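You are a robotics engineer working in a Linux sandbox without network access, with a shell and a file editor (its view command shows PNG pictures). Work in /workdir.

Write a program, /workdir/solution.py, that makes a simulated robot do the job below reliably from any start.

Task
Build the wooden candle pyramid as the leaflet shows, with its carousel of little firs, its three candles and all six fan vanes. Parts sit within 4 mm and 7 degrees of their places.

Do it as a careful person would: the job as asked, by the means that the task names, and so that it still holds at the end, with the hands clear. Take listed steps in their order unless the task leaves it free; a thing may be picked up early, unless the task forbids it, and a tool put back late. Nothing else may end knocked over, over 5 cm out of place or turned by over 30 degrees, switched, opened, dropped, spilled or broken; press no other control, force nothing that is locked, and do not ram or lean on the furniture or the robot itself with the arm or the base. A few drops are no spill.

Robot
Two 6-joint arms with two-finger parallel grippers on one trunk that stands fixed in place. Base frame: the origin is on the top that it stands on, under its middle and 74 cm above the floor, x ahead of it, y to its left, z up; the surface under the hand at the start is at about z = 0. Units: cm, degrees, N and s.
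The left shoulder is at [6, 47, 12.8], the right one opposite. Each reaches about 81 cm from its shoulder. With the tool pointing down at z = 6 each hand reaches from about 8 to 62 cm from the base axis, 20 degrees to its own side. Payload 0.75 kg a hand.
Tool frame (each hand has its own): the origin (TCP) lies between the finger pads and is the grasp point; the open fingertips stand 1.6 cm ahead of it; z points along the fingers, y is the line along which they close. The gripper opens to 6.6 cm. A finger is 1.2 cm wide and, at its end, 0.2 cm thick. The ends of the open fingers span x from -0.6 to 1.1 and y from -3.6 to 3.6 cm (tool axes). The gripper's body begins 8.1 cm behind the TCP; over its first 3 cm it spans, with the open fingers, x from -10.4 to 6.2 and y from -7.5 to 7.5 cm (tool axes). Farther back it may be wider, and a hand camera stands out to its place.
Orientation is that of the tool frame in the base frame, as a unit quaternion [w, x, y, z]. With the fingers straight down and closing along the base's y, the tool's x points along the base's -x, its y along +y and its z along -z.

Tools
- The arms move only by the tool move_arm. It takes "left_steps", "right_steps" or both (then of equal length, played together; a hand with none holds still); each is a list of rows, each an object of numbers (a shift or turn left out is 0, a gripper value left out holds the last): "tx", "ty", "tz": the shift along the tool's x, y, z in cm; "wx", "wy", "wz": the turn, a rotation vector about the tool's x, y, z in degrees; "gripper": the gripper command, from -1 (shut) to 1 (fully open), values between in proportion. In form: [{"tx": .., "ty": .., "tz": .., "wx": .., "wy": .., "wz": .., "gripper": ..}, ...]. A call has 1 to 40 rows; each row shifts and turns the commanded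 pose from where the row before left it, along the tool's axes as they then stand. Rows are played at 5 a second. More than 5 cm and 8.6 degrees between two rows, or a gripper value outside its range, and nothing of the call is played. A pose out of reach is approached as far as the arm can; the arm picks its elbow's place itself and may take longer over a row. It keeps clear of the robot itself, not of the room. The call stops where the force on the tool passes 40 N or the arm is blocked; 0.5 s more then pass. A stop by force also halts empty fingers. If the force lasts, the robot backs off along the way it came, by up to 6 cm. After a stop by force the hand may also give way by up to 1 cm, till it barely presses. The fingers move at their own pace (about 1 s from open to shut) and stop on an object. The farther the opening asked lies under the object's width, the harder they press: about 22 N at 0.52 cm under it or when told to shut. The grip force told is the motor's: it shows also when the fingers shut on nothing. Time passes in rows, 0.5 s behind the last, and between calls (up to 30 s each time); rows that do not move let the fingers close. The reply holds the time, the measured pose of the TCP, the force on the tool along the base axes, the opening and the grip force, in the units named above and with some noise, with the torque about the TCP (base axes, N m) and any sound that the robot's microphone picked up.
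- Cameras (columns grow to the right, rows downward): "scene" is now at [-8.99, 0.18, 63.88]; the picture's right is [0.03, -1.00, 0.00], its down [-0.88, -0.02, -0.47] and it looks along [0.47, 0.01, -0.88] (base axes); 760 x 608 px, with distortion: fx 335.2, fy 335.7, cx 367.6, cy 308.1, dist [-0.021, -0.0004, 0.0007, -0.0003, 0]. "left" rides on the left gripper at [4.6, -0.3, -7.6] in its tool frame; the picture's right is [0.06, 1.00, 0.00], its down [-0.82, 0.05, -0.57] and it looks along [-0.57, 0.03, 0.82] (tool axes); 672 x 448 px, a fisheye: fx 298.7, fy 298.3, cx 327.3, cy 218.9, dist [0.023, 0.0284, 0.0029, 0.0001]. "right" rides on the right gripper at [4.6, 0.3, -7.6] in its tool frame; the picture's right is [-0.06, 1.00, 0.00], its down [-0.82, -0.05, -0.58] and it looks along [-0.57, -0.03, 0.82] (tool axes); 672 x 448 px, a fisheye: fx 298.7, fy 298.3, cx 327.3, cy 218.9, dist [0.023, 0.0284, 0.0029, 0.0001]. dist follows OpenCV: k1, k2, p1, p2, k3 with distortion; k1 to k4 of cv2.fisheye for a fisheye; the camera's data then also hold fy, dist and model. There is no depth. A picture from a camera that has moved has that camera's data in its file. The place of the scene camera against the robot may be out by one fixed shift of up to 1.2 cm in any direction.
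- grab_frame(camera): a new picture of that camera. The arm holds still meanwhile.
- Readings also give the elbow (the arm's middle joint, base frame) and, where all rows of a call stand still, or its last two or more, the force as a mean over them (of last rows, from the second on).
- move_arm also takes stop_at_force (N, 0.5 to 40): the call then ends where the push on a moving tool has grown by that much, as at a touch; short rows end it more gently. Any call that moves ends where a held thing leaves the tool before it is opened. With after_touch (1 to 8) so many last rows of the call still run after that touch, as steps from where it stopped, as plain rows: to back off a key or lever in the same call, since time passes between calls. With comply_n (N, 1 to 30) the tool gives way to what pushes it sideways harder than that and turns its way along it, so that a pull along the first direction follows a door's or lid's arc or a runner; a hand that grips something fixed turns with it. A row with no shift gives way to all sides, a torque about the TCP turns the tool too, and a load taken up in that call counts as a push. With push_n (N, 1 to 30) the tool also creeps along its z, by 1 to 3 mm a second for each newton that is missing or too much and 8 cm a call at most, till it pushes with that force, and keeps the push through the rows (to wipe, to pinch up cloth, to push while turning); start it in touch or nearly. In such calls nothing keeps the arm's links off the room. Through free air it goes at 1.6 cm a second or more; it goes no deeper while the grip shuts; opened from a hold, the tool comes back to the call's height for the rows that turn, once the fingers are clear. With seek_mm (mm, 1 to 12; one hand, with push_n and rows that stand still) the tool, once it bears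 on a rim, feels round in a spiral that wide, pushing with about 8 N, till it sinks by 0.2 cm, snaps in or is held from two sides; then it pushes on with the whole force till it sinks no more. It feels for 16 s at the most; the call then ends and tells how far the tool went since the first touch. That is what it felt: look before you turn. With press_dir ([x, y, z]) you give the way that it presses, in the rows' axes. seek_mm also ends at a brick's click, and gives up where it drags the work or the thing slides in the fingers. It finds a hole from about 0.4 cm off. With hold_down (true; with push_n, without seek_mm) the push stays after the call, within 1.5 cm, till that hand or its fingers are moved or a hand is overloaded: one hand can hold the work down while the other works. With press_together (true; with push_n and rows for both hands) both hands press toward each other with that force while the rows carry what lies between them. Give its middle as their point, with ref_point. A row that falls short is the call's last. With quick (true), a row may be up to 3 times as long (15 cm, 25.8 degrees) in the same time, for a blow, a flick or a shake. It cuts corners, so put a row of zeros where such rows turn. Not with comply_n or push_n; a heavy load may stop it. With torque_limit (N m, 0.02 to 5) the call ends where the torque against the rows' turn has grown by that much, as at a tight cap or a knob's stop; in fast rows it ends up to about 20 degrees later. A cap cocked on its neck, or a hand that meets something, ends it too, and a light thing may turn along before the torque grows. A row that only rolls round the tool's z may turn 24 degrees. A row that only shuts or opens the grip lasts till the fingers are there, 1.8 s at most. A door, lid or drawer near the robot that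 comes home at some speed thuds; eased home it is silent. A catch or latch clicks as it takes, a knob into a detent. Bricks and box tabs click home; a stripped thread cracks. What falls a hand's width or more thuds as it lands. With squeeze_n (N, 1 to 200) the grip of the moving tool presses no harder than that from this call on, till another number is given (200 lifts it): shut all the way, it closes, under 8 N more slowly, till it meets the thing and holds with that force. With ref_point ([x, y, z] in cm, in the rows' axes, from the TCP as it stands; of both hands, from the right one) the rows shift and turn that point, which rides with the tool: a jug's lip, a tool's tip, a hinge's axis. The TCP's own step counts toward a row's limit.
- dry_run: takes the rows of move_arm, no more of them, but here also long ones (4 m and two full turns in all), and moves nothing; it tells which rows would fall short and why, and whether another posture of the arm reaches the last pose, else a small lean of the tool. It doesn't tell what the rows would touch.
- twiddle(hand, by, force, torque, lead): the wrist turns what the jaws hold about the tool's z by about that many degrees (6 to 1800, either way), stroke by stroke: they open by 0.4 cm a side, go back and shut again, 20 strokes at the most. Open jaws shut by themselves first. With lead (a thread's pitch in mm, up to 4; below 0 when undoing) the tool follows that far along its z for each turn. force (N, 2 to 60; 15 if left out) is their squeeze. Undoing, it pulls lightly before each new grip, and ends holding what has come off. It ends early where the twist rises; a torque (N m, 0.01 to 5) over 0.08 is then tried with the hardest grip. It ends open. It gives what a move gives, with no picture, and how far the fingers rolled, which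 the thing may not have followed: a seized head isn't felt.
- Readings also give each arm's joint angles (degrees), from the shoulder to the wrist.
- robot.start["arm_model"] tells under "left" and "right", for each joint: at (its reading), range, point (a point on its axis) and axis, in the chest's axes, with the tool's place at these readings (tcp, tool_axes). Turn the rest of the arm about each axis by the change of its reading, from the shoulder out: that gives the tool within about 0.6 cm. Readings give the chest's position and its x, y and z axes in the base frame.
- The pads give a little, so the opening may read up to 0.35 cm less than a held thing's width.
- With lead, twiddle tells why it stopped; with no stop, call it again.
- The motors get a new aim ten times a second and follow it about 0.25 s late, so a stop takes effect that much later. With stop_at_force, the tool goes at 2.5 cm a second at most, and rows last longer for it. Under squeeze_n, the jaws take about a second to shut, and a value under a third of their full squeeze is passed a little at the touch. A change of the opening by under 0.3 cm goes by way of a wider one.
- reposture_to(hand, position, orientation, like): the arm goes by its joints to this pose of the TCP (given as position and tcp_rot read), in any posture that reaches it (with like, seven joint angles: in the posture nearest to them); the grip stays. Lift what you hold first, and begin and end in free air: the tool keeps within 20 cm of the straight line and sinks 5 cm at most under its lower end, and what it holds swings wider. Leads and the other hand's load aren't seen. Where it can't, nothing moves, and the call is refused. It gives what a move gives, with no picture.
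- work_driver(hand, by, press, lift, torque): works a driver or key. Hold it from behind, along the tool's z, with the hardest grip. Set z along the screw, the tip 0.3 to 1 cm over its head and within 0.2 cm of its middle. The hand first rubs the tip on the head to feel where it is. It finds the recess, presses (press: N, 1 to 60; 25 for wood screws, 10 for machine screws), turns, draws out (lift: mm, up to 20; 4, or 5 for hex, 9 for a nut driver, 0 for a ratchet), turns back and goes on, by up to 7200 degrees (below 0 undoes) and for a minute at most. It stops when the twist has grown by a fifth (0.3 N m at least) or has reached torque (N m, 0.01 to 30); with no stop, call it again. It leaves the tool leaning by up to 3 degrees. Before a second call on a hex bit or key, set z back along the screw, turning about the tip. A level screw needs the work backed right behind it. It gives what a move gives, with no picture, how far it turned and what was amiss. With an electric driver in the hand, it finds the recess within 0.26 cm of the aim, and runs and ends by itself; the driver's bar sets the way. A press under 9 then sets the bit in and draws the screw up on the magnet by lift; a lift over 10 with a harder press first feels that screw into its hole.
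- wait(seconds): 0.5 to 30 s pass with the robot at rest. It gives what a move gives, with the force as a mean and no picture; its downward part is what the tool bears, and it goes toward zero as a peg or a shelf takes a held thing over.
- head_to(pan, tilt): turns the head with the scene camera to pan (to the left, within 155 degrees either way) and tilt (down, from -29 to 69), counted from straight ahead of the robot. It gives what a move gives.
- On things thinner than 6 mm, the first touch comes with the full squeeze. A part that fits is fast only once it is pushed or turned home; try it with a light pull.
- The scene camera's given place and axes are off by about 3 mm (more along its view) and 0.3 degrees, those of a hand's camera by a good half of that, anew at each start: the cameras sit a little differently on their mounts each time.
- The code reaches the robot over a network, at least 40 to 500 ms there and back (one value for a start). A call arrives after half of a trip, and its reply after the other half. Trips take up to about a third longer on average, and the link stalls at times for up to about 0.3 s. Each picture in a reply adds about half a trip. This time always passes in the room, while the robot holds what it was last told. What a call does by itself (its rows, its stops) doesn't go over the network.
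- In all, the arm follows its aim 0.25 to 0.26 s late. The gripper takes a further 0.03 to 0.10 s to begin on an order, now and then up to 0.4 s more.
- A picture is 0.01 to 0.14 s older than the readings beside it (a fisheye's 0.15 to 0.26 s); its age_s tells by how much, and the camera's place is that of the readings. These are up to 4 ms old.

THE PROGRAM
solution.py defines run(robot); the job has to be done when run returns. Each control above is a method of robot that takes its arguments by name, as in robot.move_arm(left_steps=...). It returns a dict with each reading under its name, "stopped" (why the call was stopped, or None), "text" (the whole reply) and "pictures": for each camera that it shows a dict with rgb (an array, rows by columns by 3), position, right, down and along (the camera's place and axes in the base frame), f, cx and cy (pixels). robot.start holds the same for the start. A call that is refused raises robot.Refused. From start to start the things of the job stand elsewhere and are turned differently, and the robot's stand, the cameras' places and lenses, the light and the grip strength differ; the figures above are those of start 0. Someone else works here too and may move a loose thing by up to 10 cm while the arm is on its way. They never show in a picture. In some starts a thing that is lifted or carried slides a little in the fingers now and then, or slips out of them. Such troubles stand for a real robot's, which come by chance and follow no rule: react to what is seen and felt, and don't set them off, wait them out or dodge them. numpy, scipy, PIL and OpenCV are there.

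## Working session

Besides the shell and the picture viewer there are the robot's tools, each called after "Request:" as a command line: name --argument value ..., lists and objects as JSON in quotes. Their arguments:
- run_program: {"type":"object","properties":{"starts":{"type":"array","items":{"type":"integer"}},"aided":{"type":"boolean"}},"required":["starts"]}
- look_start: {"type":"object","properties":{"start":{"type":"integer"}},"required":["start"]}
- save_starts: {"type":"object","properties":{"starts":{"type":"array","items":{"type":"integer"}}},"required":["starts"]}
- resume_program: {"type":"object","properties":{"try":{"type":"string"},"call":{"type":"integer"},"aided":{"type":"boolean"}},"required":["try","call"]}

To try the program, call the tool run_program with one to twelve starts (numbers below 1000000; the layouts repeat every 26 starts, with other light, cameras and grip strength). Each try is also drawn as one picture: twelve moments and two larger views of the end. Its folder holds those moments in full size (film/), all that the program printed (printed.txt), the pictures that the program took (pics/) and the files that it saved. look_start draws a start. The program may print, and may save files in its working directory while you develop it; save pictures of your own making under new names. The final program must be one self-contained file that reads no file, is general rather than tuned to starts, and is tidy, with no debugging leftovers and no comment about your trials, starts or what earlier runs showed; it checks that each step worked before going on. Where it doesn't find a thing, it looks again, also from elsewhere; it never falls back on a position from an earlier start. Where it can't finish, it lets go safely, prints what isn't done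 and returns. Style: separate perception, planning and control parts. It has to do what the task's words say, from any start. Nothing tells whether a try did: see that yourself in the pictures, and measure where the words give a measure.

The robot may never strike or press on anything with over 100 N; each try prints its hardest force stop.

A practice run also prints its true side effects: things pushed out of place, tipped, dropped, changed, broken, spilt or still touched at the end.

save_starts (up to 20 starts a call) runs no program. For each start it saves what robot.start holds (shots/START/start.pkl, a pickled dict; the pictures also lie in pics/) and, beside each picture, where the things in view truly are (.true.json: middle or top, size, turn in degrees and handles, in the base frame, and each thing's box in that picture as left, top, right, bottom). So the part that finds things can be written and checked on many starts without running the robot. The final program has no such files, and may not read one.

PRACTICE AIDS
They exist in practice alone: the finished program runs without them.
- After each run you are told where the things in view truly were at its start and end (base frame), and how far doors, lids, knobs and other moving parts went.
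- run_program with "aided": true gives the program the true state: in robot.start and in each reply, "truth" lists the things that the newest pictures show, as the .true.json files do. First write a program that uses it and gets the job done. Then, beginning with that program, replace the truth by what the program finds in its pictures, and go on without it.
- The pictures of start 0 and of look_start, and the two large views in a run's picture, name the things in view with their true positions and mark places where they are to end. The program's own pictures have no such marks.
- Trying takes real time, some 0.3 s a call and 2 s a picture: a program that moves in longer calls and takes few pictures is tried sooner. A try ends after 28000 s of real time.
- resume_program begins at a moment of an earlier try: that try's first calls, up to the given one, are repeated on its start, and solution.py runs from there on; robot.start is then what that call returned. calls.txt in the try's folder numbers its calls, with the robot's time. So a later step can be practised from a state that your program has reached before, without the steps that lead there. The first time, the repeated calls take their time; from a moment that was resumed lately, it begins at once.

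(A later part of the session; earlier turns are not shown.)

```bash
cd /workdir; cat src/50_plan.py
```

```text
# ======================================================================================
# Planning: free space, grasps, vantage points and routes
# ======================================================================================

STANDOFF = 4.0          # how far back along the fingers the hand waits before and after a grip
HOVER = 1.5             # how far a carried part clears its socket or the table
OPEN = 6.6
GAZE = unit((-0.26, 0, 1))      # where a hand's camera sees past its fingers, in the tool's axes
PITCHES = (-90, -70, -50, -40, -30, -20, -10, 0, 10, 20, 30, 38, 45, 51, 56, 70, 90, 110)
RELAY_COST = 9.0        # of laying a part down in between, against the costs of moves


@lru_cache(maxsize=None)
def hand_probes(width):
    """Points on the hand, beginning with the dense ones on the fingertips."""
    coarse = hand_shape(width).surface(1.2)
    tips = FINGER_TIPS + np.sign(FINGER_TIPS[:, 1:2]) * (width / 2 - 1) * Y
    return np.vstack([tips, coarse[coarse[:, 2] <= -1.5]])


def arm_points(arm, joints, width):
    """Points on the hand and then on the forearm at these true joint angles."""
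    stages = arm.kin.stages(joints)
    elbow = np.linalg.multi_dot(stages[:3])
    hand = elbow @ np.linalg.multi_dot(stages[3:])
    return np.vstack([apply(hand, hand_probes(round(width, 1))), apply(elbow, FOREARM)])


FINGER_TIPS = np.array([point for point in hand_shape(2).surface(0.4) if point[2] > -1.5])
FOREARM = np.array([polar(3.2, a, z) for a in range(0, 360, 40) for z in range(-2, 31, 2)])


class Space:
    """The room that one arm has between the things, the table and the other arm."""

    def __init__(self, world, arms, arm, without=(), extra=()):
        self.arm = arm
        clouds = [thing.cloud for thing in world.things
                  if thing not in without and thing.host is not arm and thing.kind is not MAT]
        clouds += [arm_points(other, other.joints, other.width) for other in arms
                   if other is not arm and other not in without]
        self.tree = cKDTree(np.vstack(clouds + list(extra)), balanced_tree=False)

    def gaps(self, points, most):
        return np.minimum(self.tree.query(points, distance_upper_bound=most)[0],
                          np.minimum(points[:, 2] + 0.15, most))

    def clearance(self, joints, width, most=3.0):
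        """The gaps round the fingertips and round the rest of the arm."""
        gaps = self.gaps(arm_points(self.arm, joints, width), most + 0.5)
        tips = len(FINGER_TIPS)
        return gaps[:tips].min() - 0.08, gaps[tips:].min() - 0.5

    def crowding(self, stops):
        """A cost for passing these stops (hand pose, opening), infinite if one collides."""
        cost = 0
        for hand, width in stops:
            tips, body = self.clearance(self.arm.kin.solve(hand), width)
            if min(tips, body) < 0.1:
                return np.inf
            cost = max(cost, 1.5 * max(1 - tips / 0.6, 0) ** 2 + 2 * max(1 - body / 2.2, 0) ** 2)
        return cost

    def route(self, goal, width, load=None):
        """Joint angles to pass on the way to a goal, with the points of a load; None if barred."""
        kin, start = self.arm.kin, self.arm.joints

        def room(joints):
            gaps = self.clearance(joints, width)
            if load is not None:
                gaps += (self.gaps(apply(kin.forward(joints), load), 3).min() - 0.1,)
            return min(gaps)

        ends = [(kin.forward(joints), room(joints)) for joints in (start, goal)]

        def free(a, b, margin):
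            for joints in between(kin, a, b, 1.5, 5):
                place = kin.forward(joints)[:3, 3]
                needs = [min(0.7 * gap, gap - 0.1) + 0.15 * max(np.linalg.norm(place - end[:3, 3]) - 3, 0)
                         for end, gap in ends]
                if room(joints) < min(margin, *needs):
                    return False
            return True

        def exits(end, joints):
            """Postures above and behind an end of the route."""
            inward = unit((kin.shoulder - end[:3, 3]) * (1, 1, 0))
            shifts = [rise * Z + way for rise in (0, 4, 9, 15, 22)
                      for way in (0 * Z, -6 * end[:3, 2], 8 * inward, 16 * inward)]
            return [joints] + [kin.limited(kin.solve(shifted(end, shift))) for shift in shifts[1:]]

        firsts, lasts = exits(ends[0][0], start), exits(ends[1][0], goal)
        pairs = sorted(product(range(len(firsts)), range(len(lasts))), key=lambda pair: (
            duration(kin, start, firsts[pair[0]]) + duration(kin, firsts[pair[0]], lasts[pair[1]])
            + duration(kin, lasts[pair[1]], goal) + 2 * np.count_nonzero(pair)))
        for margin in (2.5, 1.2):
            leaves = lru_cache(None)(lambda i: free(start, firsts[i], margin))
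            arrives = lru_cache(None)(lambda j: free(goal, lasts[j], margin))
            for i, j in pairs:
                if leaves(i) and arrives(j) and free(lasts[j], firsts[i], margin):
                    return [firsts[i]] * (i > 0) + [lasts[j]] * (j > 0) + [goal]
        return None


def duration(kin, a, b, shift=4.2, angle=7.5):
    """How many steps of at most this shift and turn lead from one posture to another."""
    hands = [kin.forward(joints) for joints in np.linspace(a, b, 4)]
    steps = np.array([step_between(*pair) for pair in zip(hands, hands[1:])])
    return max(3 * np.linalg.norm(steps[:, :3], axis=1).max() / shift,
               3 * np.linalg.norm(steps[:, 3:], axis=1).max() / angle, np.abs(b - a).max() / (1.5 * angle))


def between(kin, a, b, shift, angle):
    return np.linspace(a, b, int(np.ceil(duration(kin, a, b, shift, angle))) + 1)[1:]


def backed(hand, distance=STANDOFF):
    return hand @ pose(-distance * Z)


def parting_width(width):
    """The opening with which the fingers leave a part of this width."""
    return min(width + 0.8, OPEN)


def approach_width(width):
    return min(width + 1.1, OPEN)


def viewing_width(width):
    return min(width + 3.0, OPEN)


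class Holds:
    """Ways to hold a kind of part. Each is a row of hand poses that its symmetry makes alike."""

    def __init__(self, kind, grasps, widths, costs):
        self.grasps = kind.twins @ np.array(grasps)[:, None]
        self.widths, self.costs = widths, np.array(costs)


@lru_cache(maxsize=None)
def holds_of(kind):
    rows = []
    for grip in kind.grips:
        for pitch, spin in product(PITCHES, grip.spins):
            grasp = grip.frame @ turn(spin * Z) @ turn((180 - pitch) * Y) @ pose(-grip.pad)
            body = apply(inverse(grasp), kind.cloud)
            if not hand_shape(grip.width).holds(body[body[:, 2] < -1.5], 0.15).any():
                rows.append((grasp, grip.width, grip.cost + 0.5 * ((pitch - grip.pitch) / 50) ** 2))
    return Holds(kind, *zip(*rows))


class End:
    """One end of a move: a part's pose there, and what each hold of it costs one arm.

    The costs begin with the arm's strain; the crowding is added only where it is asked for.
    """

    def __init__(self, space, holds, where, host=None, socket=None, cost=0.0, picking=False):
        self.space, self.holds, self.where, self.picking = space, holds, where, picking
        self.host, self.socket = host, socket
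        self.rise = (socket.travel if socket else 0) + HOVER
        self.hands = hands = where @ holds.grasps
        self.costs = np.full(hands.shape[:2], np.inf)
        down = hands[..., 2, 2] < 0.1
        self.costs[down] = cost + hands[down][:, 2, 1] ** 2 + np.maximum.reduce([
            space.arm.kin.strain(stop[down])
            for stop in (hands, backed(hands), pose(self.rise * Z) @ hands)])
        self.checked = np.zeros(self.costs.shape, bool)

    def hand(self, hold):
        return self.hands[hold, self.costs[hold].argmin()]

    def final(self, hold):
        """Whether the cheapest hand pose of a hold has its crowding in; else it gets it now."""
        index = hold, self.costs[hold].argmin()
        if self.checked[index] or np.isinf(self.costs[index]):
            return True
        hand, width = self.hands[index], self.holds.widths[hold]
        passing = approach_width(width) if self.picking else parting_width(width)
        stops = [(hand, passing), (backed(hand, 1.5), passing),
                 (backed(hand), viewing_width(width) if self.picking else passing)]
        stops += [(shifted(hand, z * Z), width) for z in np.arange(self.rise, 0.5, -3)]
        self.costs[index] += self.space.crowding(stops)
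        self.checked[index] = True
        return False


class Move:
    """Taking a part with one hand at a start, unless it is held, and setting it down at a goal."""

    def __init__(self, part, ends, hold, cost):
        self.part, self.ends, self.cost = part, ends, cost
        self.start, self.goal = ends[0], ends[-1]
        self.arm, self.width = self.goal.space.arm, self.goal.holds.widths[hold]
        self.hands = [end.hand(hold) for end in ends]


def least_costs(stages):
    """For each hold, a lower bound of the cost of passing one end out of each stage."""
    return stages[0][0].holds.costs + sum(
        np.min([end.costs.min(1) for end in ends], axis=0) for ends in stages)


def cheapest(part, *stages):
    """The cheapest move through one end out of each stage; None if there is none."""
    while True:
        costs = least_costs(stages)
        hold = costs.argmin()
        if np.isinf(costs[hold]):
            return None
        chosen = [min(ends, key=lambda end: end.costs[hold].min()) for ends in stages]
        if all(end.final(hold) for end in chosen):
            return Move(part, chosen, hold, costs[hold])


def best(moves):
    return min(filter(None, moves), key=lambda move: move.cost, default=None)


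def laid_down(kind):
    """How a part rests when it is laid down, and the (pose, cost) from which it gets there."""
    if kind is VANE:
        return kind.rests[0], [
            (pose(height * Z, rot(pitch * Y) @ rot(roll * X)), cost) for roll, pitch, height, cost in (
                (-31, 9.3, 0.3, 0), (-5, 6.5, 0.2, 0), (-55, 2, 0.4, 0.5), (-118, -9.5, 3.5, 4))]
    rest = kind.rests[-1 if kind is FIR else 0]
    return rest, [(shifted(rest, 0.1 * Z), 0)]


class Planner:
    def __init__(self, arms, world):
        self.arms, self.world = arms, world

    def space(self, arm, without=(), extra=()):
        return Space(self.world, self.arms, arm, without, extra)

    def starts(self, arm, part):
        """The ends at which an arm may take a part. A lying vane rights itself in the fingers."""
        space, holds = self.space(arm, [part, *self.arms]), holds_of(part.kind)
        cants = (0, 14, 28, -14, -28) if part.kind is VANE and not part.socket else (0,)
        ends = [End(space, holds, part.pose @ pivot(2 * Z, cant * X), part.host, part.socket,
                    (cant / 25) ** 2, picking=True) for cant in cants]
        for end in ends:
            swings = np.abs(arm.kin.solve(backed(end.hands)) - arm.joints).max(-1)
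            end.costs += 0.3 * np.minimum(swings / 15, 1) + swings / 500
        return ends

    def goals(self, arm, kind, holds):
        """For each vacant socket, the ends at which an arm may set a kind of part into it."""
        space, ends = self.space(arm, self.arms), []
        for host, socket in self.world.vacancies(kind):
            home = host.pose @ socket.pose
            if socket.turns:
                home = nearest_twin(home, turn(socket.kind.symmetry / 2 * Z), ROUND)
            ends.append([End(space, holds, home @ turn(spin * Z), host, socket, abs(spin) / 20)
                         for spin in (range(-60, 60, 10) if socket.turns else (0,))])
        return ends

    def next_move(self, kind, parts=None):
        """The best move for one of these parts, leaving the others the sockets that they need."""
        spare = self.world.spare(kind)
        goals = {arm: self.goals(arm, kind, holds_of(kind)) for arm in self.arms}
        starts = {(arm, part): self.starts(arm, part) for arm in self.arms for part in spare}
        table = [[best(cheapest(part, starts[arm, part], goals[arm][i]) for arm in self.arms)
                  for i in range(len(self.world.vacancies(kind)))] for part in spare]
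        pairs = linear_sum_assignment([[move.cost if move else RELAY_COST for move in row]
                                       for row in table])
        parts = parts or spare
        return (best(table[i][j] for i, j in zip(*pairs) if spare[i] in parts)
                or next(filter(None, (self.relay(part, starts, goals) for part in parts)), None))

    def free_spots(self, part, count=120):
        """Places and headings on the table, spread evenly, where a part has room to lie."""
        rest = laid_down(part.kind)[0]
        others = np.vstack([thing.cloud for thing in self.world.things
                            if thing is not part and thing.kind is not MAT])
        tree = cKDTree(others[:, :2])
        outline = apply(rest, part.kind.cloud[::len(part.kind.cloud) // 25] - part.shape.middle)
        outline -= rest[:3, 3]
        spots = [pose((x, y, 0), rot((yaw + 7 * x + 3 * y) * Z))
                 for x, y, yaw in product(range(8, 52, 3), range(-30, 52, 3), range(0, 360, 45))]
        spots = [spot @ pose(-apply(rest, part.shape.middle) * (1, 1, 0)) for spot in spots
                 if tree.query(apply(spot, outline)[:, :2])[0].min() > 2.8]
        order = np.random.default_rng(0).permutation(len(spots))
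        middle = [i for i in order if abs(spots[i][1, 3]) < 16][:count // 2]
        return [spots[i] for i in dict.fromkeys([*middle, *order])][:count]

    def relay(self, part, starts, goals):
        """A move that lays a part down where and how it can be taken on to its socket."""
        kind = part.kind
        rest, releases = laid_down(kind)
        spaces = {arm: self.space(arm, [part, *self.arms]) for arm in self.arms}
        if part.host in self.arms:
            firsts = [(part.host, self.present_hold(part), [])]
        else:
            firsts = [(arm, holds_of(kind), [starts[arm, part]]) for arm in self.arms
                      if cheapest(part, starts[arm, part])]
        options = []
        for spot in self.free_spots(part) if firsts else ():
            there = [stages + [[End(spaces[arm], holds, spot @ where, cost=cost)
                                for where, cost in releases]] for arm, holds, stages in firsts]
            onward = [[[End(spaces[arm], holds_of(kind), spot @ rest, picking=True)],
                       sum(goals[arm], [])] for arm in self.arms]
            options.append((there, onward))

        def bound(legs):
            return sum(min(least_costs(stages).min() for stages in leg) for leg in legs)

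        found = []
        while options and len(found) < 4:
            options.sort(key=bound)
            legs = options.pop(0)
            if np.isinf(bound(legs)):
                break
            moves = [best(cheapest(part, *stages) for stages in leg) for leg in legs]
            if all(moves):
                moves[0].cost += 2 * moves[1].cost
                found.append(moves[0])
        return best(found)

    def present_hold(self, part):
        return Holds(part.kind, [inverse(part.link.pose)], [part.host.width + 0.1], [0])

    def delivery(self, part):
        """The move that sets a held part down: in a socket, or else on the table."""
        sockets = sum(self.goals(part.host, part.kind, self.present_hold(part)), [])
        for end in sockets:
            end.costs += 3 * (end.socket is not part.meant_for)
        goals = {arm: self.goals(arm, part.kind, holds_of(part.kind)) for arm in self.arms}
        return cheapest(part, sockets) or self.relay(part, {}, goals)

    def vantages(self, arm, target, distances, pitches, rolls=(0,)):
        """The reachable hand poses from which an arm's camera has a point in clear view."""
        outward = heading(target - arm.kin.shoulder)
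        hands = np.array([
            pose(target, rot((outward + yaw) * Z) @ rot((180 - pitch) * Y) @ rot(roll * X))
            @ pose(-arm.mount.pose[:3, 3] - distance * GAZE)
            for yaw, pitch, roll, distance in product(range(-75, 76, 15), pitches, rolls, distances)])
        costs = arm.kin.strain(hands)
        return [(cost, hand) for cost, hand in zip(costs, hands) if cost < 0.8]

    def calibration_poses(self, arm, count):
        """Postures, as unlike as may be, in which the hand's camera sees the base."""
        space, target = self.space(arm), self.world.of(BASE)[0].middle
        options = [arm.kin.solve(hand) for _, hand
                   in self.vantages(arm, target, (28, 36), (0, 20, 40), (-15, 15))]
        options = [joints for joints in options
                   if abs(joints[3]) < 65 and min(space.clearance(joints, OPEN, 6)) > 5]
        chosen = sorted(options, key=lambda joints: np.abs(joints[[3, 5]]).sum())[:1]
        while len(chosen) < min(count, len(options)):
            chosen.append(max(options, key=lambda joints: min(
                np.linalg.norm((joints - other) * (2, 2, 2, 1, 1, 0.5)) for other in chosen)))
        return sorted(chosen, key=lambda joints: joints[5])

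    def watch_pose(self, helper, move):
        """Where the idle hand is out of a move's way and sees its end from another side."""
        worker, part, goal = move.arm, move.part, move.goal
        busy = [arm_points(worker, worker.kin.solve(stop), OPEN)
                for end, hand in zip(move.ends, move.hands)
                for stop in (hand, backed(hand), shifted(hand, (end.rise + 4) * Z))]
        space = self.space(helper, [worker], busy)
        hovering, working = shifted(goal.where, goal.rise * Z), shifted(move.hands[-1], goal.rise * Z)
        target, cloud = hovering[:3, 3] - HOVER * Z, part.kind.cloud
        spots = np.vstack([apply(hovering, cloud[np.argsort(np.linalg.norm(cloud, axis=1))[:240:12]]),
                           [target + polar(1, a, 0.1) for a in range(0, 360, 20)]])
        screens = [(thing.shape, inverse(thing.pose)) for thing in self.world.things
                   if thing is not part and thing.kind is not MAT]
        screens.append((hand_shape(round(move.width, 1)), inverse(working)))
        busy_ray = unit(target - apply(working, worker.mount.pose[:3, 3]))
        vantages = self.vantages(helper, target, (18, 23, 29, 36), (25, 42, 58))
        options = []
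        for cost, hand in vantages * bool(goal.socket) + [(-0.5, helper.pose)]:
            eye = apply(hand, helper.mount.pose[:3, 3])
            if not goal.socket or angle_between(hand[:3, :3] @ GAZE, target - eye) < 14:
                hidden = np.any([shape.hides(apply(back, eye), apply(back, spots)) for shape, back
                                 in screens + [(hand_shape(OPEN), inverse(hand))]], axis=0)
                in_line = unit((target - eye)[:2]) @ busy_ray[:2]
                options.append((0.5 * cost + 2 * hidden.mean() + 1.2 * in_line ** 2
                                + (unit(target - eye) @ busy_ray) ** 2
                                + np.linalg.norm(target - eye) / 25, hand))
        for _, hand in sorted(options, key=lambda option: option[0]):
            if min(space.clearance(helper.kin.solve(hand), OPEN, 4)) > 3:
                return hand
        return None
```

```bash
cd /workdir; cat src/60_arm.py src/70_job.py
```

```text
# ======================================================================================
# Control 1: one arm
# ======================================================================================

JOINT_NUDGE = np.array([0.4, 0.4, 0.4, 1.0, 1.0, 1.0])      # the least turn that a joint repeats well


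class Setback(Exception):
    """A step did not work out and has to be planned anew."""


class Arm:
    """One arm: what it reads, what it was last told, and its ways of moving."""

    halo = 0.12

    def __init__(self, robot, side, readings):
        self.robot, self.side, self.readings = robot, side, readings
        start = robot.start
        self.kin = Kinematics(start['arm_model'][side], start['chest position'])
        self.trim = Link(np.eye(4), TRIM_SPREAD)
        self.aim = self.read
        self.mount = Link(inverse(self.read) @ camera_pose(start['pictures'][side]),
                          (0.25, 0.25, 0.25, 0.35, 0.35, 0.35))

    @property
    def read(self):
        axes = Rotation.from_quat(np.roll(self.readings[self.side + '_tcp_rot'], -1)).as_matrix()
        return pose(self.readings[self.side + '_position'], axes)

    @property
    def width(self):
        return self.readings[self.side + '_gripper_width']

    @property
    def joints(self):
        return self.kin.solve(self.pose)

    @property
    def chain(self):
        return self.kin.chain(self.kin.solve(self.read)) + [self.trim]

    @property
    def pose(self):
        return chain_pose(self.chain)

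    @property
    def shape(self):
        return hand_shape(round(self.width, 2))

    def readings_for(self, joints):
        """What the joints would read with the hand truly in this posture."""
        return self.kin.solve(self.kin.forward(joints) @ inverse(self.trim.pose)) - self.kin.bias

    def lag(self, joints):
        """By how much friction holds each joint back; the shoulder's grows with the reach."""
        reach = np.linalg.norm((self.kin.forward(joints)[:3, 3] - self.kin.shoulder)[:2])
        return np.array([0.25, 0.08 + 0.012 * reach, 0.45, 0.25, 0.22, 0.35])

    def send(self, aims, width=None):
        """Play one row for each aim, or more where a step is too long."""
        rows = []
        for aim in aims:
            step = step_between(self.aim, aim)
            pieces = int(max(np.linalg.norm(step[:3]) / 4.95, np.linalg.norm(step[3:]) / 8.5)) + 1
            for left in range(pieces, 0, -1):
                step = step_between(self.aim, aim) / left
                self.aim = nudged(self.aim, step)
                rows.append(dict(zip(('tx', 'ty', 'tz', 'wx', 'wy', 'wz'), step.round(5).tolist())))
        if width is not None:
            rows[len(rows) // 3]['gripper'] = float(np.clip(2 * width / OPEN - 1, -1, 1))
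        for first in range(0, len(rows), 40):
            reply = self.robot.move_arm(**{self.side + '_steps': rows[first:first + 40]})
            self.readings.update(reply)
            if reply['stopped']:
                self.aim = self.read
                raise Setback(reply['stopped'])

    def follow(self, path, width=None, free=True):
        """Lead the joints along a path of true angles, each aimed ahead by what friction takes.

        In free air, the error that remains is made up for in the moves that follow.
        """
        here = self.kin.solve(self.read)
        lead = np.clip((self.kin.solve(self.aim) - here) / self.lag(here), -1, 1)
        aims = []
        for joints in map(self.readings_for, path):
            lead = np.clip(lead + 5 * (joints - here) / JOINT_NUDGE, -1, 1)
            aims.append(self.kin.forward(joints + lead * self.lag(joints)))
            here = joints
        self.send(aims, width)
        if free:
            miss = here - self.kin.solve(self.read)
            self.aim = self.kin.forward(self.kin.solve(self.aim) - miss + np.clip(0.3 * miss, -0.2, 0.2))

    def line(self, goal, pace=1.0, start=None):
        """The path of a straight move, at so many cm a row."""
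        start = self.pose if start is None else start
        step = step_between(start, goal)
        count = int(max(np.linalg.norm(step[:3]), np.linalg.norm(step[3:]) / 5) / pace) + 1
        return [self.kin.solve(nudged(start, step * i / count)) for i in range(1, count + 1)]

    def travel(self, waypoints, width=None):
        """Swing by the joints through waypoints, easing in and out at each."""
        path, here = [], self.joints
        for joints in waypoints:
            cruise = max(int(np.ceil(duration(self.kin, here, joints) - 1.3)), 0)
            shares = np.cumsum([0.5] + [1] * cruise + [0.6, 0.2])
            path += [here + (joints - here) * share for share in shares / shares[-1]]
            here = joints
        self.trim = Link(np.eye(4), TRIM_SPREAD)
        self.follow(path + [here], width)
        miss = step_between(self.pose, self.kin.forward(here))
        if np.linalg.norm(miss[:3]) > 2.5 or np.linalg.norm(miss[3:]) > 6:
            raise Setback(f'the {self.side} arm did not get there')

    def reach(self, goal, width=None, within=0.15):
        """Move straight to a pose nearby, and once more if friction left the hand off it."""
        for _ in range(2):
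            self.follow(self.line(goal) + [self.kin.solve(goal)], width)
            if np.linalg.norm(goal[:3, 3] - self.pose[:3, 3]) < within:
                break

    def settle(self, goal, point, within, rounds=3):
        """Bring a point of the hand exactly over where it is at a goal pose, ready to go down.

        Joints that stick come to rest alike after like moves, so the same short approach is
        repeated with the last error taken off.
        """
        target = self.kin.solve(goal)
        ahead = self.kin.solve(shifted(goal, -Z)) - target
        run_up = np.where(ahead < 0, -1, 1) * np.maximum(JOINT_NUDGE, 0.4 * np.abs(ahead))
        for _ in range(rounds):
            self.follow(self.line(self.kin.forward(target - run_up))
                        + [target - share * run_up for share in (1, 0.5, 0)])
            miss = apply(goal, point) - apply(self.pose, point)
            if np.hypot(*miss[:2]) < within and abs(miss[2]) < 0.25:
                break
        return miss

    def shut(self):
        self.send([self.aim], 0)

    def let_go(self, width):
        """Stop pressing on anything, and then open to this width."""
        self.send([self.read] * 3, width)
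# ======================================================================================
# Control 2: the steps of the job
# ======================================================================================

PARKS = {'left': (25, 43, 28), 'right': (25, -36, 28)}
IN_HAND = (0.15, 0.15, 0.15, 3, 3, 3)
GAP = 0.45              # how far over its socket a part is lined up
THREADED = (DISC, YOKE, HUB)


def nearest_alike(kind, goal, near):
    """Of the poses in which a part looks as at the goal, the one nearest to another pose."""
    upright = swing(near[:3, 2], goal[:3, 2]) @ near[:3, 0]
    spin = heading(goal[:3, :3].T @ upright)
    return goal @ turn((spin - (wrap(spin, kind.symmetry) if kind.symmetry else 0)) * Z)


class Builder:
    def __init__(self, robot):
        self.robot = robot
        self.arms = [Arm(robot, side) for side in PARKS]
        self.world = World()
        self.eyes = Eyes(robot, self.arms, self.world)
        self.planner = Planner(self.arms, self.world)

    def other(self, arm):
        return self.arms[arm is self.arms[0]]

    def go(self, arm, hand, width=None):
        held = [thing for thing in self.world.things if thing.host is arm]
        load = apply(held[0].link.pose, held[0].kind.cloud) if held else None
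        route = self.planner.space(arm).route(arm.kin.solve(hand), max(arm.width, width or 0), load)
        if route is None:
            raise Setback(f'no free way for the {arm.side} arm')
        arm.travel(route, width)

    def parking(self, arm):
        place = np.array(PARKS[arm.side], float)
        return pose(place, rot(heading(place - arm.kin.shoulder) * Z) @ rot(180 * Y))

    def prepare(self):
        for arm in self.arms:
            raised = shifted(arm.pose, max(28 - arm.pose[2, 3], 0) * Z)
            arm.travel([arm.kin.limited(arm.kin.solve(hand)) for hand in (raised, self.parking(arm))])
        self.robot.head_to(pan=12, tilt=58)
        views = [self.eyes.look()]
        self.eyes.discover(views[0], (MAT, BASE, *RACKS, *LEAFLET))
        for arm in self.arms:
            own = []
            for joints in self.planner.calibration_poses(arm, 5):
                self.go(arm, arm.kin.forward(joints))
                own.append(self.eyes.look(arm))
                if not self.eyes.register(arm, own):
                    own.pop()
                elif own:
                    self.eyes.calibrate(views + own)
            views += own
            self.go(arm, self.parking(arm))

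    def choose(self, kind):
        options = [(self.planner.best_move(part, self.planner.targets(kind)), part)
                   for part in self.world.spare(kind)]
        options = [option for option in options if option[0]]
        if not options:
            raise Setback(f'no way to move a {kind.name}')
        return min(options, key=lambda option: option[0].cost)

    def pick(self, part, move):
        arm = move.arm
        self.go(arm, backed(part.pose @ move.grasp), viewing_width(move.width))
        before = part.pose
        if not self.eyes.confirm(self.eyes.look(arm), part):
            raise Setback(f'the {part.kind.name} is not there')
        hand = nearest_alike(part.kind, part.pose, before) @ move.grasp
        arm.follow(arm.line(backed(hand)) * 2, approach_width(move.width))
        arm.reach(hand)
        arm.shut()
        if abs(arm.width - move.width + 0.15) > 0.4:
            raise Setback(f'the {part.kind.name} is not in the fingers')
        rise = (part.socket.travel if part.socket else 0) + HOVER
        part.put(part.pose, IN_HAND, arm)
        arm.follow(arm.line(shifted(arm.pose, rise * Z), 0.6))
        self.eyes.measure([self.eyes.look(arm)], [part], 14)

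    def entry(self, part, move):
        """The part's pose at home and where it first meets its socket."""
        home = nearest_alike(part.kind, move.host.pose @ move.socket.pose, part.pose)
        if part.kind in THREADED:
            return home, pose(apply(self.world.built(SPINDLE)[0].pose, 17.5 * Z), home[:3, :3])
        return home, home @ pose(move.travel * Z)

    def line_up(self, part, move):
        arm, helper = move.arm, self.other(move.arm)
        marks = [move.host] + (self.world.built(SPINDLE) if part.kind in THREADED else [])
        for attempt in range(4):
            self.eyes.measure([self.eyes.look(arm), self.eyes.look(helper)], [part] + marks)
            home, entry = self.entry(part, move)
            miss = step_between(entry @ pose(GAP * Z), part.pose)
            if np.hypot(*miss[:2]) < 0.08 and abs(miss[2]) < 0.25 and np.abs(miss[3:]).max() < 1.5:
                break
            arm.settle(entry @ pose(GAP * Z) @ inverse(part.link.pose), part.link.pose[:3, 3])

    def insert(self, part, move):
        arm = move.arm
        home, entry = self.entry(part, move)
        grasp = inverse(part.link.pose)
        arm.follow(arm.line(entry @ pose(-0.55 * Z) @ grasp, 0.25))
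        if (entry[2, 3] - part.pose[2, 3]) > 0.3:
            arm.follow(arm.line(home @ pose(0.2 * Z) @ grasp, 0.8))
        arm.press(-home[:3, 2], 10, 3)

    def release(self, part, move):
        arm = move.arm
        part.put(part.pose, IN_HAND, move.host, move.socket)
        arm.relax(approach_width(move.width))
        arm.follow(arm.line(backed(arm.pose)))
        self.eyes.measure([self.eyes.look(arm), self.eyes.look(self.other(arm))], [part])

    def fit_next(self, kind):
        move, part = self.choose(kind)
        arm, helper = move.arm, self.other(move.arm)
        watch = self.planner.watch_pose(helper, part, move)
        self.go(helper, self.parking(helper), OPEN)
        self.pick(part, move)
        self.go(arm, shifted(move.place, (move.travel + HOVER) * Z))
        self.go(helper, watch, OPEN)
        self.line_up(part, move)
        self.insert(part, move)
        self.release(part, move)

    def build(self):
        for kind, count in LEAFLET.items():
            while len(self.world.built(kind)) < count:
                self.fit_next(kind)


def run(robot):
    builder = Builder(robot)
    builder.prepare()
    builder.build()
```

```bash
cd /workdir; cat dev/tail.py dev/build.sh dev/lg.sh dev/dbg.py; cat dev/t20.py; cat src/20_shape.py src/15_paint.py
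```

```text
# ---------------------------------------------------------------- development wrapper
import pickle as _pk, time as _tm, os as _os, traceback as _tb, io as _io
np.set_printoptions(precision=2, suppress=True, linewidth=200)
_LOG = open('log.txt', 'w'); _S = dict(n=0, t=0, k=0, truth=None, B=None, moves=[])
def note(*a): print('[%d %.0fs]' % (_S['n'], _S['t']), *a, file=_LOG, flush=True)
class Proxy:
    def __init__(s, r): s._r = r; s.start = r.start; s.Refused = r.Refused
    def __getattr__(s, name):
        f = getattr(s._r, name)
        def g(**kw):
            _S['n'] += 1
            o = f(**kw); _S['t'] = o.get('t', _S['t'])
            if o.get('truth'): _S['truth'] = o['truth']
            if name == 'move_arm':
                side = 'left' if 'left_steps' in kw else 'right'; rows = kw[side + '_steps']
                opt = {k: v for k, v in kw.items() if 'steps' not in k and k != 'press_dir'}
                _S['last'] = '%s n%d %s g%s F%s w%.2f gf%s %s' % (side[0], len(rows), opt or '', [round(r['gripper'], 2) for r in rows if 'gripper' in r], o[side + '_wrist_force'], o[side + '_gripper_width'], o[side + '_grasp_force'], o['stopped'] or '')
                extra = [l for l in o['text'].split('\n') if not l.startswith(('left_', 'right_', 'chest', 'head', 't:'))]
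                if extra: _S['last'] += ' | ' + ' '.join(extra)[:400]
            return o
        return g
def _wrap(cls, name, after=None, before=None):
    f = getattr(cls, name, None)
    if f is None: return
    def g(*a, **k):
        b = before(*a, **k) if before else None
        t0 = _tm.process_time(); r = f(*a, **k); _S['cpu'] = _tm.process_time() - t0
        if after: after(r, b, *a, **k)
        return r
    setattr(cls, name, g)
def _nm(t): return t.kind.name if isinstance(t, Thing) else t.side
def _desc(t): return '%s@%s tilt%.1f yaw%.0f' % (t.kind.name, t.pose[:3, 3], angle_between(t.pose[:3, 2], Z), heading(t.pose[:3, 0]))
_KINDS = {k.name: k for k in (*LEAFLET, *RACKS, BASE, MAT, SURROUNDINGS, TRUNK)}
class _P(_pk.Pickler):
    def persistent_id(s, o):
        if isinstance(o, Kind): return ('k', o.name)
        if isinstance(o, Socket): return [('s', k.name, k.sockets.index(o)) for k in _KINDS.values() if o in k.sockets][0]
        if isinstance(o, Proxy): return ('r',)
        if isinstance(o, type) and globals().get(o.__name__) is o and not o.__module__.startswith('scipy'): return ('c', o.__name__)
        if isinstance(o, Shape):
            for k in _KINDS.values():
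                if k.shape is o: return ('h', k.name)
            return ('w', round(2 * abs(o.corners[0][0, 1]), 2))
        if isinstance(o, np.ndarray) and o.ndim == 3 and o.shape[0] > 400:
            return ('i', cv2.imencode('.png', o)[1].tobytes()) if o.dtype == np.uint8 else ('n',)
class _U(_pk.Unpickler):
    def persistent_load(s, p):
        return {'k': lambda: _KINDS[p[1]], 's': lambda: _KINDS[p[1]].sockets[p[2]], 'r': lambda: _S.get('robot'), 'c': lambda: globals()[p[1]], 'h': lambda: _KINDS[p[1]].shape,
                'w': lambda: hand_shape(p[1]), 'n': lambda: None, 'i': lambda: cv2.imdecode(np.frombuffer(p[1], np.uint8), 1)}[p[0]]()
def _dump(name, o):
    _os.makedirs('dbg', exist_ok=True)
    with open('dbg/' + name + '.pkl', 'wb') as f: _P(f).dump(o)
def _truth(t):
    T = _S['truth']; T = (T['things'] if isinstance(T, dict) else T) or []
    c = [x for x in T if x['name'].split()[-1] == t.kind.name]
    if not c: return ''
    x = min(c, key=lambda x: np.linalg.norm(x['centre'] - t.middle))
    return 'TRUE %s tilt%s yaw%s z%s est%s' % (x['centre'], x['tilt'], x['yaw'], x['foot_top_z'], t.middle)
def _send(r, b, s, aims, width=None, **k):
    _S['moves'].append(dict(n=_S['n'], side=s.side, aim=s.kin.solve(aims[-1]), read=s.kin.solve(s.read), sag=s.sag, F=s.force, aims=np.array([s.kin.solve(a) for a in aims])))
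    note('   mv', _S['last'], 'at', s.pose[:3, 3], 'lead', s.kin.solve(aims[-1]) - s.kin.solve(s.read))
def _hooks():
    _wrap(Arm, 'send', _send)
    _wrap(Arm, 'follow', lambda r, b, s, path, *a, **k: note('      miss', s.kin.forward(path[-1])[:3, 3] - s.pose[:3, 3], 'dq', path[-1] - s.joints, 'sag', s.sag))
    _wrap(Arm, 'settle', lambda r, b, s, *a, **k: note('  settled', r))
    _wrap(Eyes, 'discover', lambda r, b, s, v, k: note('discover', [_desc(t) for t in s.world.things if t not in b], 'cpu%.1f' % _S['cpu']), lambda s, v, k: (_dump('%04d_discover' % _S['n'], (s, v, k)), list(s.world.things))[1])
    _wrap(Eyes, 'register', lambda r, b, s, a, vs: note('register', a.side, r, 'support %.2f' % support([(vs[-1], t) for t in s.landmarks()]), 'cpu%.1f' % _S['cpu']))
    _wrap(Eyes, 'calibrate', lambda r, b, s, vs: (note('calibrate', [a.kin.bias for a in s.arms], 'trim', step_between(np.eye(4), vs[-1].trim.pose), _truth(s.world.of(BASE)[0]), 'cpu%.1f' % _S['cpu']), _dump('calib', (s, vs))))
    _wrap(Eyes, 'measure', lambda r, b, s, vs, ts, *a: note('  measure', ['%s %.2f' % (_desc(t), x) for t, x in zip(ts, r)], 'trims', [step_between(np.eye(4), v.trim.pose) for v in vs], _truth(ts[0]), 'cpu%.1f' % _S['cpu']), lambda s, vs, ts, *a: _dump('%04d_measure' % _S['n'], (s, vs, ts, a)))
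    _wrap(Eyes, 'confirm', lambda r, b, s, v, t: note('  confirm', r, _desc(t), 'cpu%.1f' % _S['cpu']), lambda s, v, t: _dump('%04d_confirm' % _S['n'], (s, v, t)))
    _wrap(Builder, 'choose', lambda r, b, s, k: note('choose', _desc(r[1]), r[0].arm.side, 'cost %.2f' % r[0].cost, 'pick', r[0].arm.kin.solve(r[1].pose @ r[0].grasp), 'place', r[0].arm.kin.solve(r[0].place), 'cpu%.1f' % _S['cpu']))
    _wrap(Builder, 'entry', lambda r, b, s, p, m: note('  rel entry', step_between(r[1], p.pose), 'in hand', p.link.pose[:3, 3]))
    for n in ('insert', 'release'):
        _wrap(Builder, n, lambda r, b, s, p, m, n=n: note(' ', n, 'rel home', step_between(nearest_alike(p.kind, m.host.pose @ m.socket.pose if m.socket else m.goal, p.pose), p.pose)))
    _wrap(Builder, 'fit_next', None, lambda s, k: (note('=====', k.name, len(s.world.built(k)) + 1), _dump('ck%04d' % _S['n'], s)))
_run = run
def run(robot):
    _hooks(); robot = _S['robot'] = Proxy(robot)
    try:
        if RESUME:
            _S['n'] = int(RESUME[-8:-4]); B = _U(open(RESUME, 'rb')).load(); B.build()
        else: _run(robot)
    except Exception:
        note(_tb.format_exc()); print(_tb.format_exc()[-600:])
    _pk.dump(_S['moves'], open('moves.pkl', 'wb')); print('calls', _S['n'], 't', _S['t'])
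#!/bin/bash
# usage: build.sh final | dev [checkpoint] [extra.py]
cd /workdir
python3 - "$@" <<'P'
import sys,glob
a=sys.argv[1:]+['']*3
s='\n\n\n'.join(open(f).read().strip('\n') for f in sorted(glob.glob('src/*.py')))+'\n'
if a[0]!='final':
    s+='\nRESUME = %r\n'%(a[1] and '/workdir/'+a[1])+(open(a[2]).read() if a[2] else '')+open('dev/tail.py').read()
compile(s,'s','exec'); open('solution.py','w').write(s); print(len(s.split('\n')),'lines')
P
#!/bin/bash
# compact log: lg.sh run from to [grep]
sed -E "s/\| (left|right) joints allow a turn about the tool's z of: \[[^]]*\]//; s/array\(//g; s/\]\)/]/g; s/ +/ /g; s/\[ /[/g; s/ \]/]/g; s/ ,/,/g; s/g\[\] //; s/ cpu[0-9.]*//; s/([^0-9])0\./\1./g; s/, / /g" /workdir/runs/$1/log.txt | awk -v a=${2:-0} -v b=${3:-99999} '{n=substr($1,2)+0; if (n>=a && n<=b) print}' | grep -E "${4:-.}"
from load import *
import os
RESUME=''
_cwd=os.getcwd(); os.chdir('/tmp'); 
import load
load.RESUME=''
exec(open('/workdir/dev/tail.py').read(),load.__dict__); os.chdir(_cwd)
def ld(run,name):
    f=sorted(glob.glob(f'/workdir/runs/{run}/dbg/{name}*'))[0]
    o=load._U(open(f,'rb')).load()
    def fix(x):
        if isinstance(x,View): x.smooth=cv2.GaussianBlur(x.rgb.astype(np.float32),(0,0),0.6)
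        elif isinstance(x,(list,tuple)):
            for y in x: fix(y)
    fix(o); return o
def show(run,ns,size=440,pad=40,cols=4,out='/tmp/a.png',dots=True):
    ims=[]
    for n in ns:
        r=run
        if ':' in str(n): r,n=n.split(':'); r=run[:9]+r
        E,vs,ts,a=ld(r,'%04d_measure'%int(n)); E.measure(vs,ts,*a)
        for v in vs:
            im=np.ascontiguousarray(overlay(v,[t for t in v.things if getattr(t,'kind',None) not in (MAT,TRUNK)] if dots else [E.world.things[0]],size,ts[0] if pad else None,pad=pad)); ims.append((n,im))
    montage(ims,cols,out)
if __name__=='__main__':
    kw=dict(a.split('=') for a in sys.argv[2:] if '=' in a)
    show(sys.argv[1],[a for a in sys.argv[2:] if '=' not in a],**{k:int(v) for k,v in kw.items()})
from load import *
KINDS={k.name:k for k in (*LEAFLET,*RACKS,BASE,MAT,SURROUNDINGS)}
class R: pass
def setup(s):
    r=R(); r.start=pickle.load(open(f'/workdir/shots/{s}/start.pkl','rb')); rd=dict(r.start); arms=[Arm(r,'left',rd),Arm(r,'right',rd)]; w=World()
    for a,y in zip(arms,(42,-36)): put(a,pose((25,y,27),rot(heading((19,y-a.kin.shoulder[1]))*Z)@rot(180*Y)))
    for n,p,h,k in pickle.load(open(f'/tmp/layout{s}.pkl','rb')):
        host=w.of(KINDS[h])[0] if h else None
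        w.things.append(Thing(KINDS[n],p,ON_TABLE,host,host.kind.sockets[k] if k is not None else None))
    t=json.load(open(glob.glob(f'/workdir/shots/{s}/pics/*scene*.true.json')[0])); t=t['things'] if isinstance(t,dict) else t
    if not w.of(HUB): w.things.append(Thing(HUB,pose([*t[4]['centre'][:2],0])))
    return arms,w
def put(a,p):
    a.readings[a.side+'_position']=p[:3,3]; a.readings[a.side+'_tcp_rot']=np.roll(Rotation.from_matrix(p[:3,:3]).as_quat(),1)
def one(s):
    arms,w=setup(s); P=Planner(arms,w); out=[]; t0=time.time()
    for k in LEAFLET:
        o=k.name[:3]+':'; n=0
        while w.spare(k):
            m=P.next_move(k); n+=1
            if m and n<14:
                p=m.part; g=m.goal
                if g.socket: p.put(g.where,g.socket.spread,g.host,g.socket)
                else:
                    rest,rel=laid_down(k); spot=[g.where@inverse(x) for x,_ in rel]; spot=max(spot,key=lambda x:x[2,2]); p.put(spot@rest,ON_TABLE)
                o+='%s%s%s%s '%('' if g.socket else 'R%s'%p.middle[:2].astype(int),m.arm.side[0],{.45:'t',1.17:'b',1.11:'s'}[m.width] if k is VANE else '',' %.1f'%m.cost if m.cost>3.5 else '')
            else:
                p=w.spare(k)[0]; o+='NONE%s '%p.middle[:2].astype(int); h,so=w.vacancies(k)[0]; p.put(h.pose@so.pose,so.spread,h,so)
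        if k in (FIR,VANE) or 'R' in o or 'NONE' in o or '.' in o: out.append(o)
    print(s,w.of(BASE)[0].middle[:2].astype(int),''.join(out),'%ds'%(time.time()-t0),flush=True)
if __name__=='__main__':
  from multiprocessing import Pool
  Pool(2).map(one,list(map(int,sys.argv[1:])) or range(26),1)
# ======================================================================================
# Perception 1: shapes that can be projected into a picture
# ======================================================================================

SAMPLE_PITCH = 0.12
PLANES_PER_SOLID = 14


class Shape:
    """A rigid model: convex solids that hide things and edges that show in pictures."""

    def __init__(self):
        self.solids = []        # plane equations, inside where normal . x + offset < 0
        self.corners = []       # the corner points of each solid
        self.paints = []        # the material of each solid
        self.cones = []         # turned faces, whose outline depends on the viewpoint
        self.holes = []         # the rim points of each hole in a top face
        self.rows = []          # fixed edge samples: point, tangent, two normals, paint

    def _solid(self, corners, paint):
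        hull = ConvexHull(corners)
        planes = hull.equations[np.unique(hull.equations.round(4) + 0.0, axis=0,
                                          return_index=True)[1]]
        self.solids.append(np.resize(planes, (PLANES_PER_SOLID, 4)))
        self.corners.append(np.asarray(corners, float))
        self.paints.append(paint)
        return planes

    def line(self, a, b, normal_a, normal_b, paint):
        a, b = np.asarray(a, float), np.asarray(b, float)
        length = np.linalg.norm(b - a)
        count = int(np.clip(length / SAMPLE_PITCH, 2, 40))
        for s in (np.arange(count) + 0.5) / count:
            self.rows.append([*(a + s * (b - a)), *((b - a) / count), *normal_a, *normal_b, paint])

    def circle(self, centre, radius, normal_a, normal_b, paint):
        """A level circle; the normals beside it are given as (outward, upward)."""
        count = int(np.clip(2 * np.pi * radius / SAMPLE_PITCH, 20, 120))
        for angle in np.arange(count) * 360 / count:
            out = polar(1, angle)
            self.rows.append([*(centre + radius * out),
                              *polar(2 * np.pi * radius / count, angle + 90),
                              *(normal_a[0] * out + normal_a[1] * Z),
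                              *(normal_b[0] * out + normal_b[1] * Z), paint])

    def block(self, corners, paint, edges=True):
        """A convex solid with flat faces."""
        corners = np.asarray(corners, float)
        planes = self._solid(corners, paint)
        touches = np.abs(corners @ planes[:, :3].T + planes[:, 3]) < 1e-3
        for i, j in combinations(range(len(planes)) if edges else (), 2):
            ends = corners[touches[:, i] & touches[:, j]]
            if len(ends) == 2:
                self.line(*ends, planes[i, :3], planes[j, :3], paint)

    def box(self, xs, ys, zs, paint, at=np.eye(4), edges=True):
        self.block(apply(at, list(product(xs, ys, zs))), paint, edges)

    def lathe(self, profile, paint, at=np.zeros(3)):
        """A turned body; the profile lists (radius, height) from the bottom up."""
        profile = [(0, profile[0][1]), *profile, (0, profile[-1][1])]
        faces = list(zip(profile, profile[1:]))
        normals = [unit([z1 - z0, r0 - r1]) for (r0, z0), (r1, z1) in faces]
        for (r0, z0), (r1, z1) in faces:
            if z1 > z0:
                self.cones.append((at, r0, z0, r1, z1, paint))
                self._solid([at + polar(r, a, z) for r, z in ((r0, z0), (r1, z1))
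                             for a in range(0, 360, 30)], paint)
        for (radius, z), below, above in zip(profile[1:], normals, normals[1:]):
            if radius > 0.1:
                self.circle(at + z * Z, radius, below, above, paint)

    def hole(self, centre, radius):
        self.holes.append(np.array([centre + polar(radius, a) for a in range(0, 360, 30)]))
        self.circle(np.asarray(centre, float), radius, (0, 1), (0, 1), HOLE)

    def slot(self, xs, ys, z, at=np.eye(4)):
        ring = apply(at, [(xs[i], ys[j], z) for i, j in ((0, 0), (1, 0), (1, 1), (0, 1))])
        self.holes.append(ring)
        for a, b in zip(ring, np.roll(ring, -1, axis=0)):
            self.line(a, b, Z, Z, HOLE)

    def done(self):
        self.rows = np.array(self.rows, float).reshape(-1, 13)
        self.solids = np.array(self.solids)
        self.middles = np.array([(c.min(0) + c.max(0)) / 2 for c in self.corners])
        self.middle = (np.vstack(self.corners).min(0) + np.vstack(self.corners).max(0)) / 2
        self.radii = np.array([np.linalg.norm(c - m, axis=1).max()
                               for c, m in zip(self.corners, self.middles)])
        return self

    def edges_from(self, eye):
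        """Edge samples that face the eye: points, tangents, outward directions, paints.

        The outward direction is zero on creases, which have the thing on both sides.
        """
        points, tangents, a, b = (self.rows[:, i:i + 3] for i in (0, 3, 6, 9))
        paints = self.rows[:, 12].astype(int)
        rays = unit(eye - points)
        facing_a, facing_b = (rays * a).sum(1), (rays * b).sum(1)
        front, back = np.maximum(facing_a, facing_b), np.minimum(facing_a, facing_b)
        outline = (front > 0) & (back <= 0)
        crease = (back > 0.2) & ((a * b).sum(1) < 0.6)
        mark = (paints == HOLE) & (front > 0.2)
        outward = (a + b) * outline[:, None] + np.cross(tangents, a) * mark[:, None]
        keep = outline | crease | mark
        found = [(points[keep], tangents[keep], outward[keep], paints[keep])]
        for at, r0, z0, r1, z1, paint in self.cones:
            slope, rel = (r1 - r0) / (z1 - z0), eye - at
            cosine = (r0 + slope * (rel[2] - z0)) / max(np.hypot(rel[0], rel[1]), 1e-9)
            if abs(cosine) < 1:
                count = int(np.clip((z1 - z0) / SAMPLE_PITCH, 2, 80))
                s = (np.arange(count)[:, None] + 0.5) / count
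                for sign in (-1, 1):
                    out = polar(1, heading(rel) + sign * np.arccos(cosine) / RAD)
                    along = (r1 - r0) * out + (z1 - z0) * Z
                    found.append((at + r0 * out + z0 * Z + s * along,
                                  np.tile(along / count, (count, 1)),
                                  np.tile(out - slope * Z, (count, 1)), np.full(count, paint)))
        return [np.concatenate(column) for column in zip(*found)]

    def hides(self, eye, points, grow=0.0):
        """Which points are hidden from the eye by this shape, grown by a margin."""
        rays = points - eye
        to_middle = self.middles - eye
        along = np.clip(rays @ to_middle.T / (rays ** 2).sum(1)[:, None], 0, 1)
        miss = np.linalg.norm(along[..., None] * rays[:, None] - to_middle, axis=2)
        ray, solid = np.nonzero(miss < self.radii + 2 * max(grow, 0))
        planes = self.solids[solid]
        start = planes[..., :3] @ eye + planes[..., 3] - grow
        rate = np.einsum('npk,nk->np', planes[..., :3], rays[ray])
        crossing = -start / np.where(np.abs(rate) < 1e-9, 1e-9, rate)
        enters = np.where(rate < 0, crossing, 0).max(1, initial=0)
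        leaves = np.where(rate >= 0, crossing, 1).min(1, initial=1)
        hidden = np.zeros(len(points), bool)
        hidden[ray[enters < leaves]] = True
        return hidden

    def holds(self, points, grow=0.0):
        """Which points lie inside the shape, grown by a margin."""
        depths = self.solids[..., :3] @ points.T + self.solids[..., 3:]
        return (depths.max(1) < grow).any(0)

    def surface(self, pitch):
        """Points all over the shape's solids, about this far apart."""
        points = [np.vstack(self.corners)]
        for corners in self.corners:
            for a, b, c in corners[ConvexHull(corners).simplices]:
                count = int(1.5 * np.linalg.norm([b - a, c - a, c - b], axis=1).max() / pitch) + 1
                i, j = np.triu_indices(count + 1)
                points.append(a + (np.outer(i, b - a) + np.outer(j - i, c - a)) / count)
        points = np.vstack(points)
        return points[np.unique(np.round(points / pitch) + 0.0, axis=0, return_index=True)[1]]
# ======================================================================================
# Perception 0: materials
# ======================================================================================

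HOLE, WALNUT, BRASS, BEECH, GREEN, NAVY, RED, WHITE, BLACK, FELT, CLUTTER = range(11)

# Ranges of log(red / green), log(blue / green) and log(brightness), relative to white.
PAINTS = np.array([
    [(-9, 9), (-9, 9), (-9, -1.0)],
    [(0.17, 0.55), (-0.45, -0.05), (-2.6, -0.5)],
    [(0.03, 0.35), (-1.60, -0.30), (-2.4, 0.4)],
    [(0.06, 0.35), (-0.60, -0.15), (-1.5, 0.4)],
    [(-0.80, -0.18), (-0.60, -0.10), (-2.8, -0.7)],
    [(-0.15, 0.12), (0.28, 0.80), (-2.6, -0.9)],
    [(0.45, 2.00), (-0.20, 0.25), (-2.4, -0.2)],
    [(-0.07, 0.09), (-0.17, 0.06), (-1.0, 0.5)],
    [(-0.13, 0.10), (-0.10, 0.20), (-4.0, -1.2)],
    [(-0.20, 0.00), (0.15, 0.34), (-1.7, -0.2)],
    [(-9, 9), (-9, 9), (-9, 9)],
])


def colour_features(colours):
    """The three features of PAINTS for colours that are relative to white."""
    logs = np.log(colours + 0.04)
    return np.stack([logs[..., 0] - logs[..., 1], logs[..., 2] - logs[..., 1],
                     np.log(colours.mean(-1) + 0.04)], axis=-1)


def paint_match(colours, paints):
    """From 0 to 1: how well colours (relative to white) suit these materials."""
    features, limits = colour_features(colours), PAINTS[paints]
    excess = np.maximum(np.maximum(limits[..., 0] - features, features - limits[..., 1]), 0)
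    return np.exp(-0.5 * ((excess / (0.04, 0.05, 0.2)) ** 2).sum(-1))


def white_of(rgb):
    """The colour that white things have in a picture."""
    pixels = rgb[::4, ::4].reshape(-1, 3).astype(np.float32)
    dimmest = pixels.min(1)
    bright = np.median(pixels[dimmest >= np.percentile(dimmest, 94)], axis=0)
    tint = np.log((pixels + 1) / (pixels[:, 1:2] + 1))
    neutral = ((pixels.max(1) < 250) & (dimmest > 0.6 * bright.min())
               & (np.abs(tint - (0.05, 0, -0.12)) < (0.12, 1, 0.11)).all(1))
    cast = np.median(tint[neutral], axis=0) if neutral.sum() > 150 else np.array([0.05, 0, -0.12])
    return (max(bright[1], 165) * np.exp(cast)).astype(np.float32)
```

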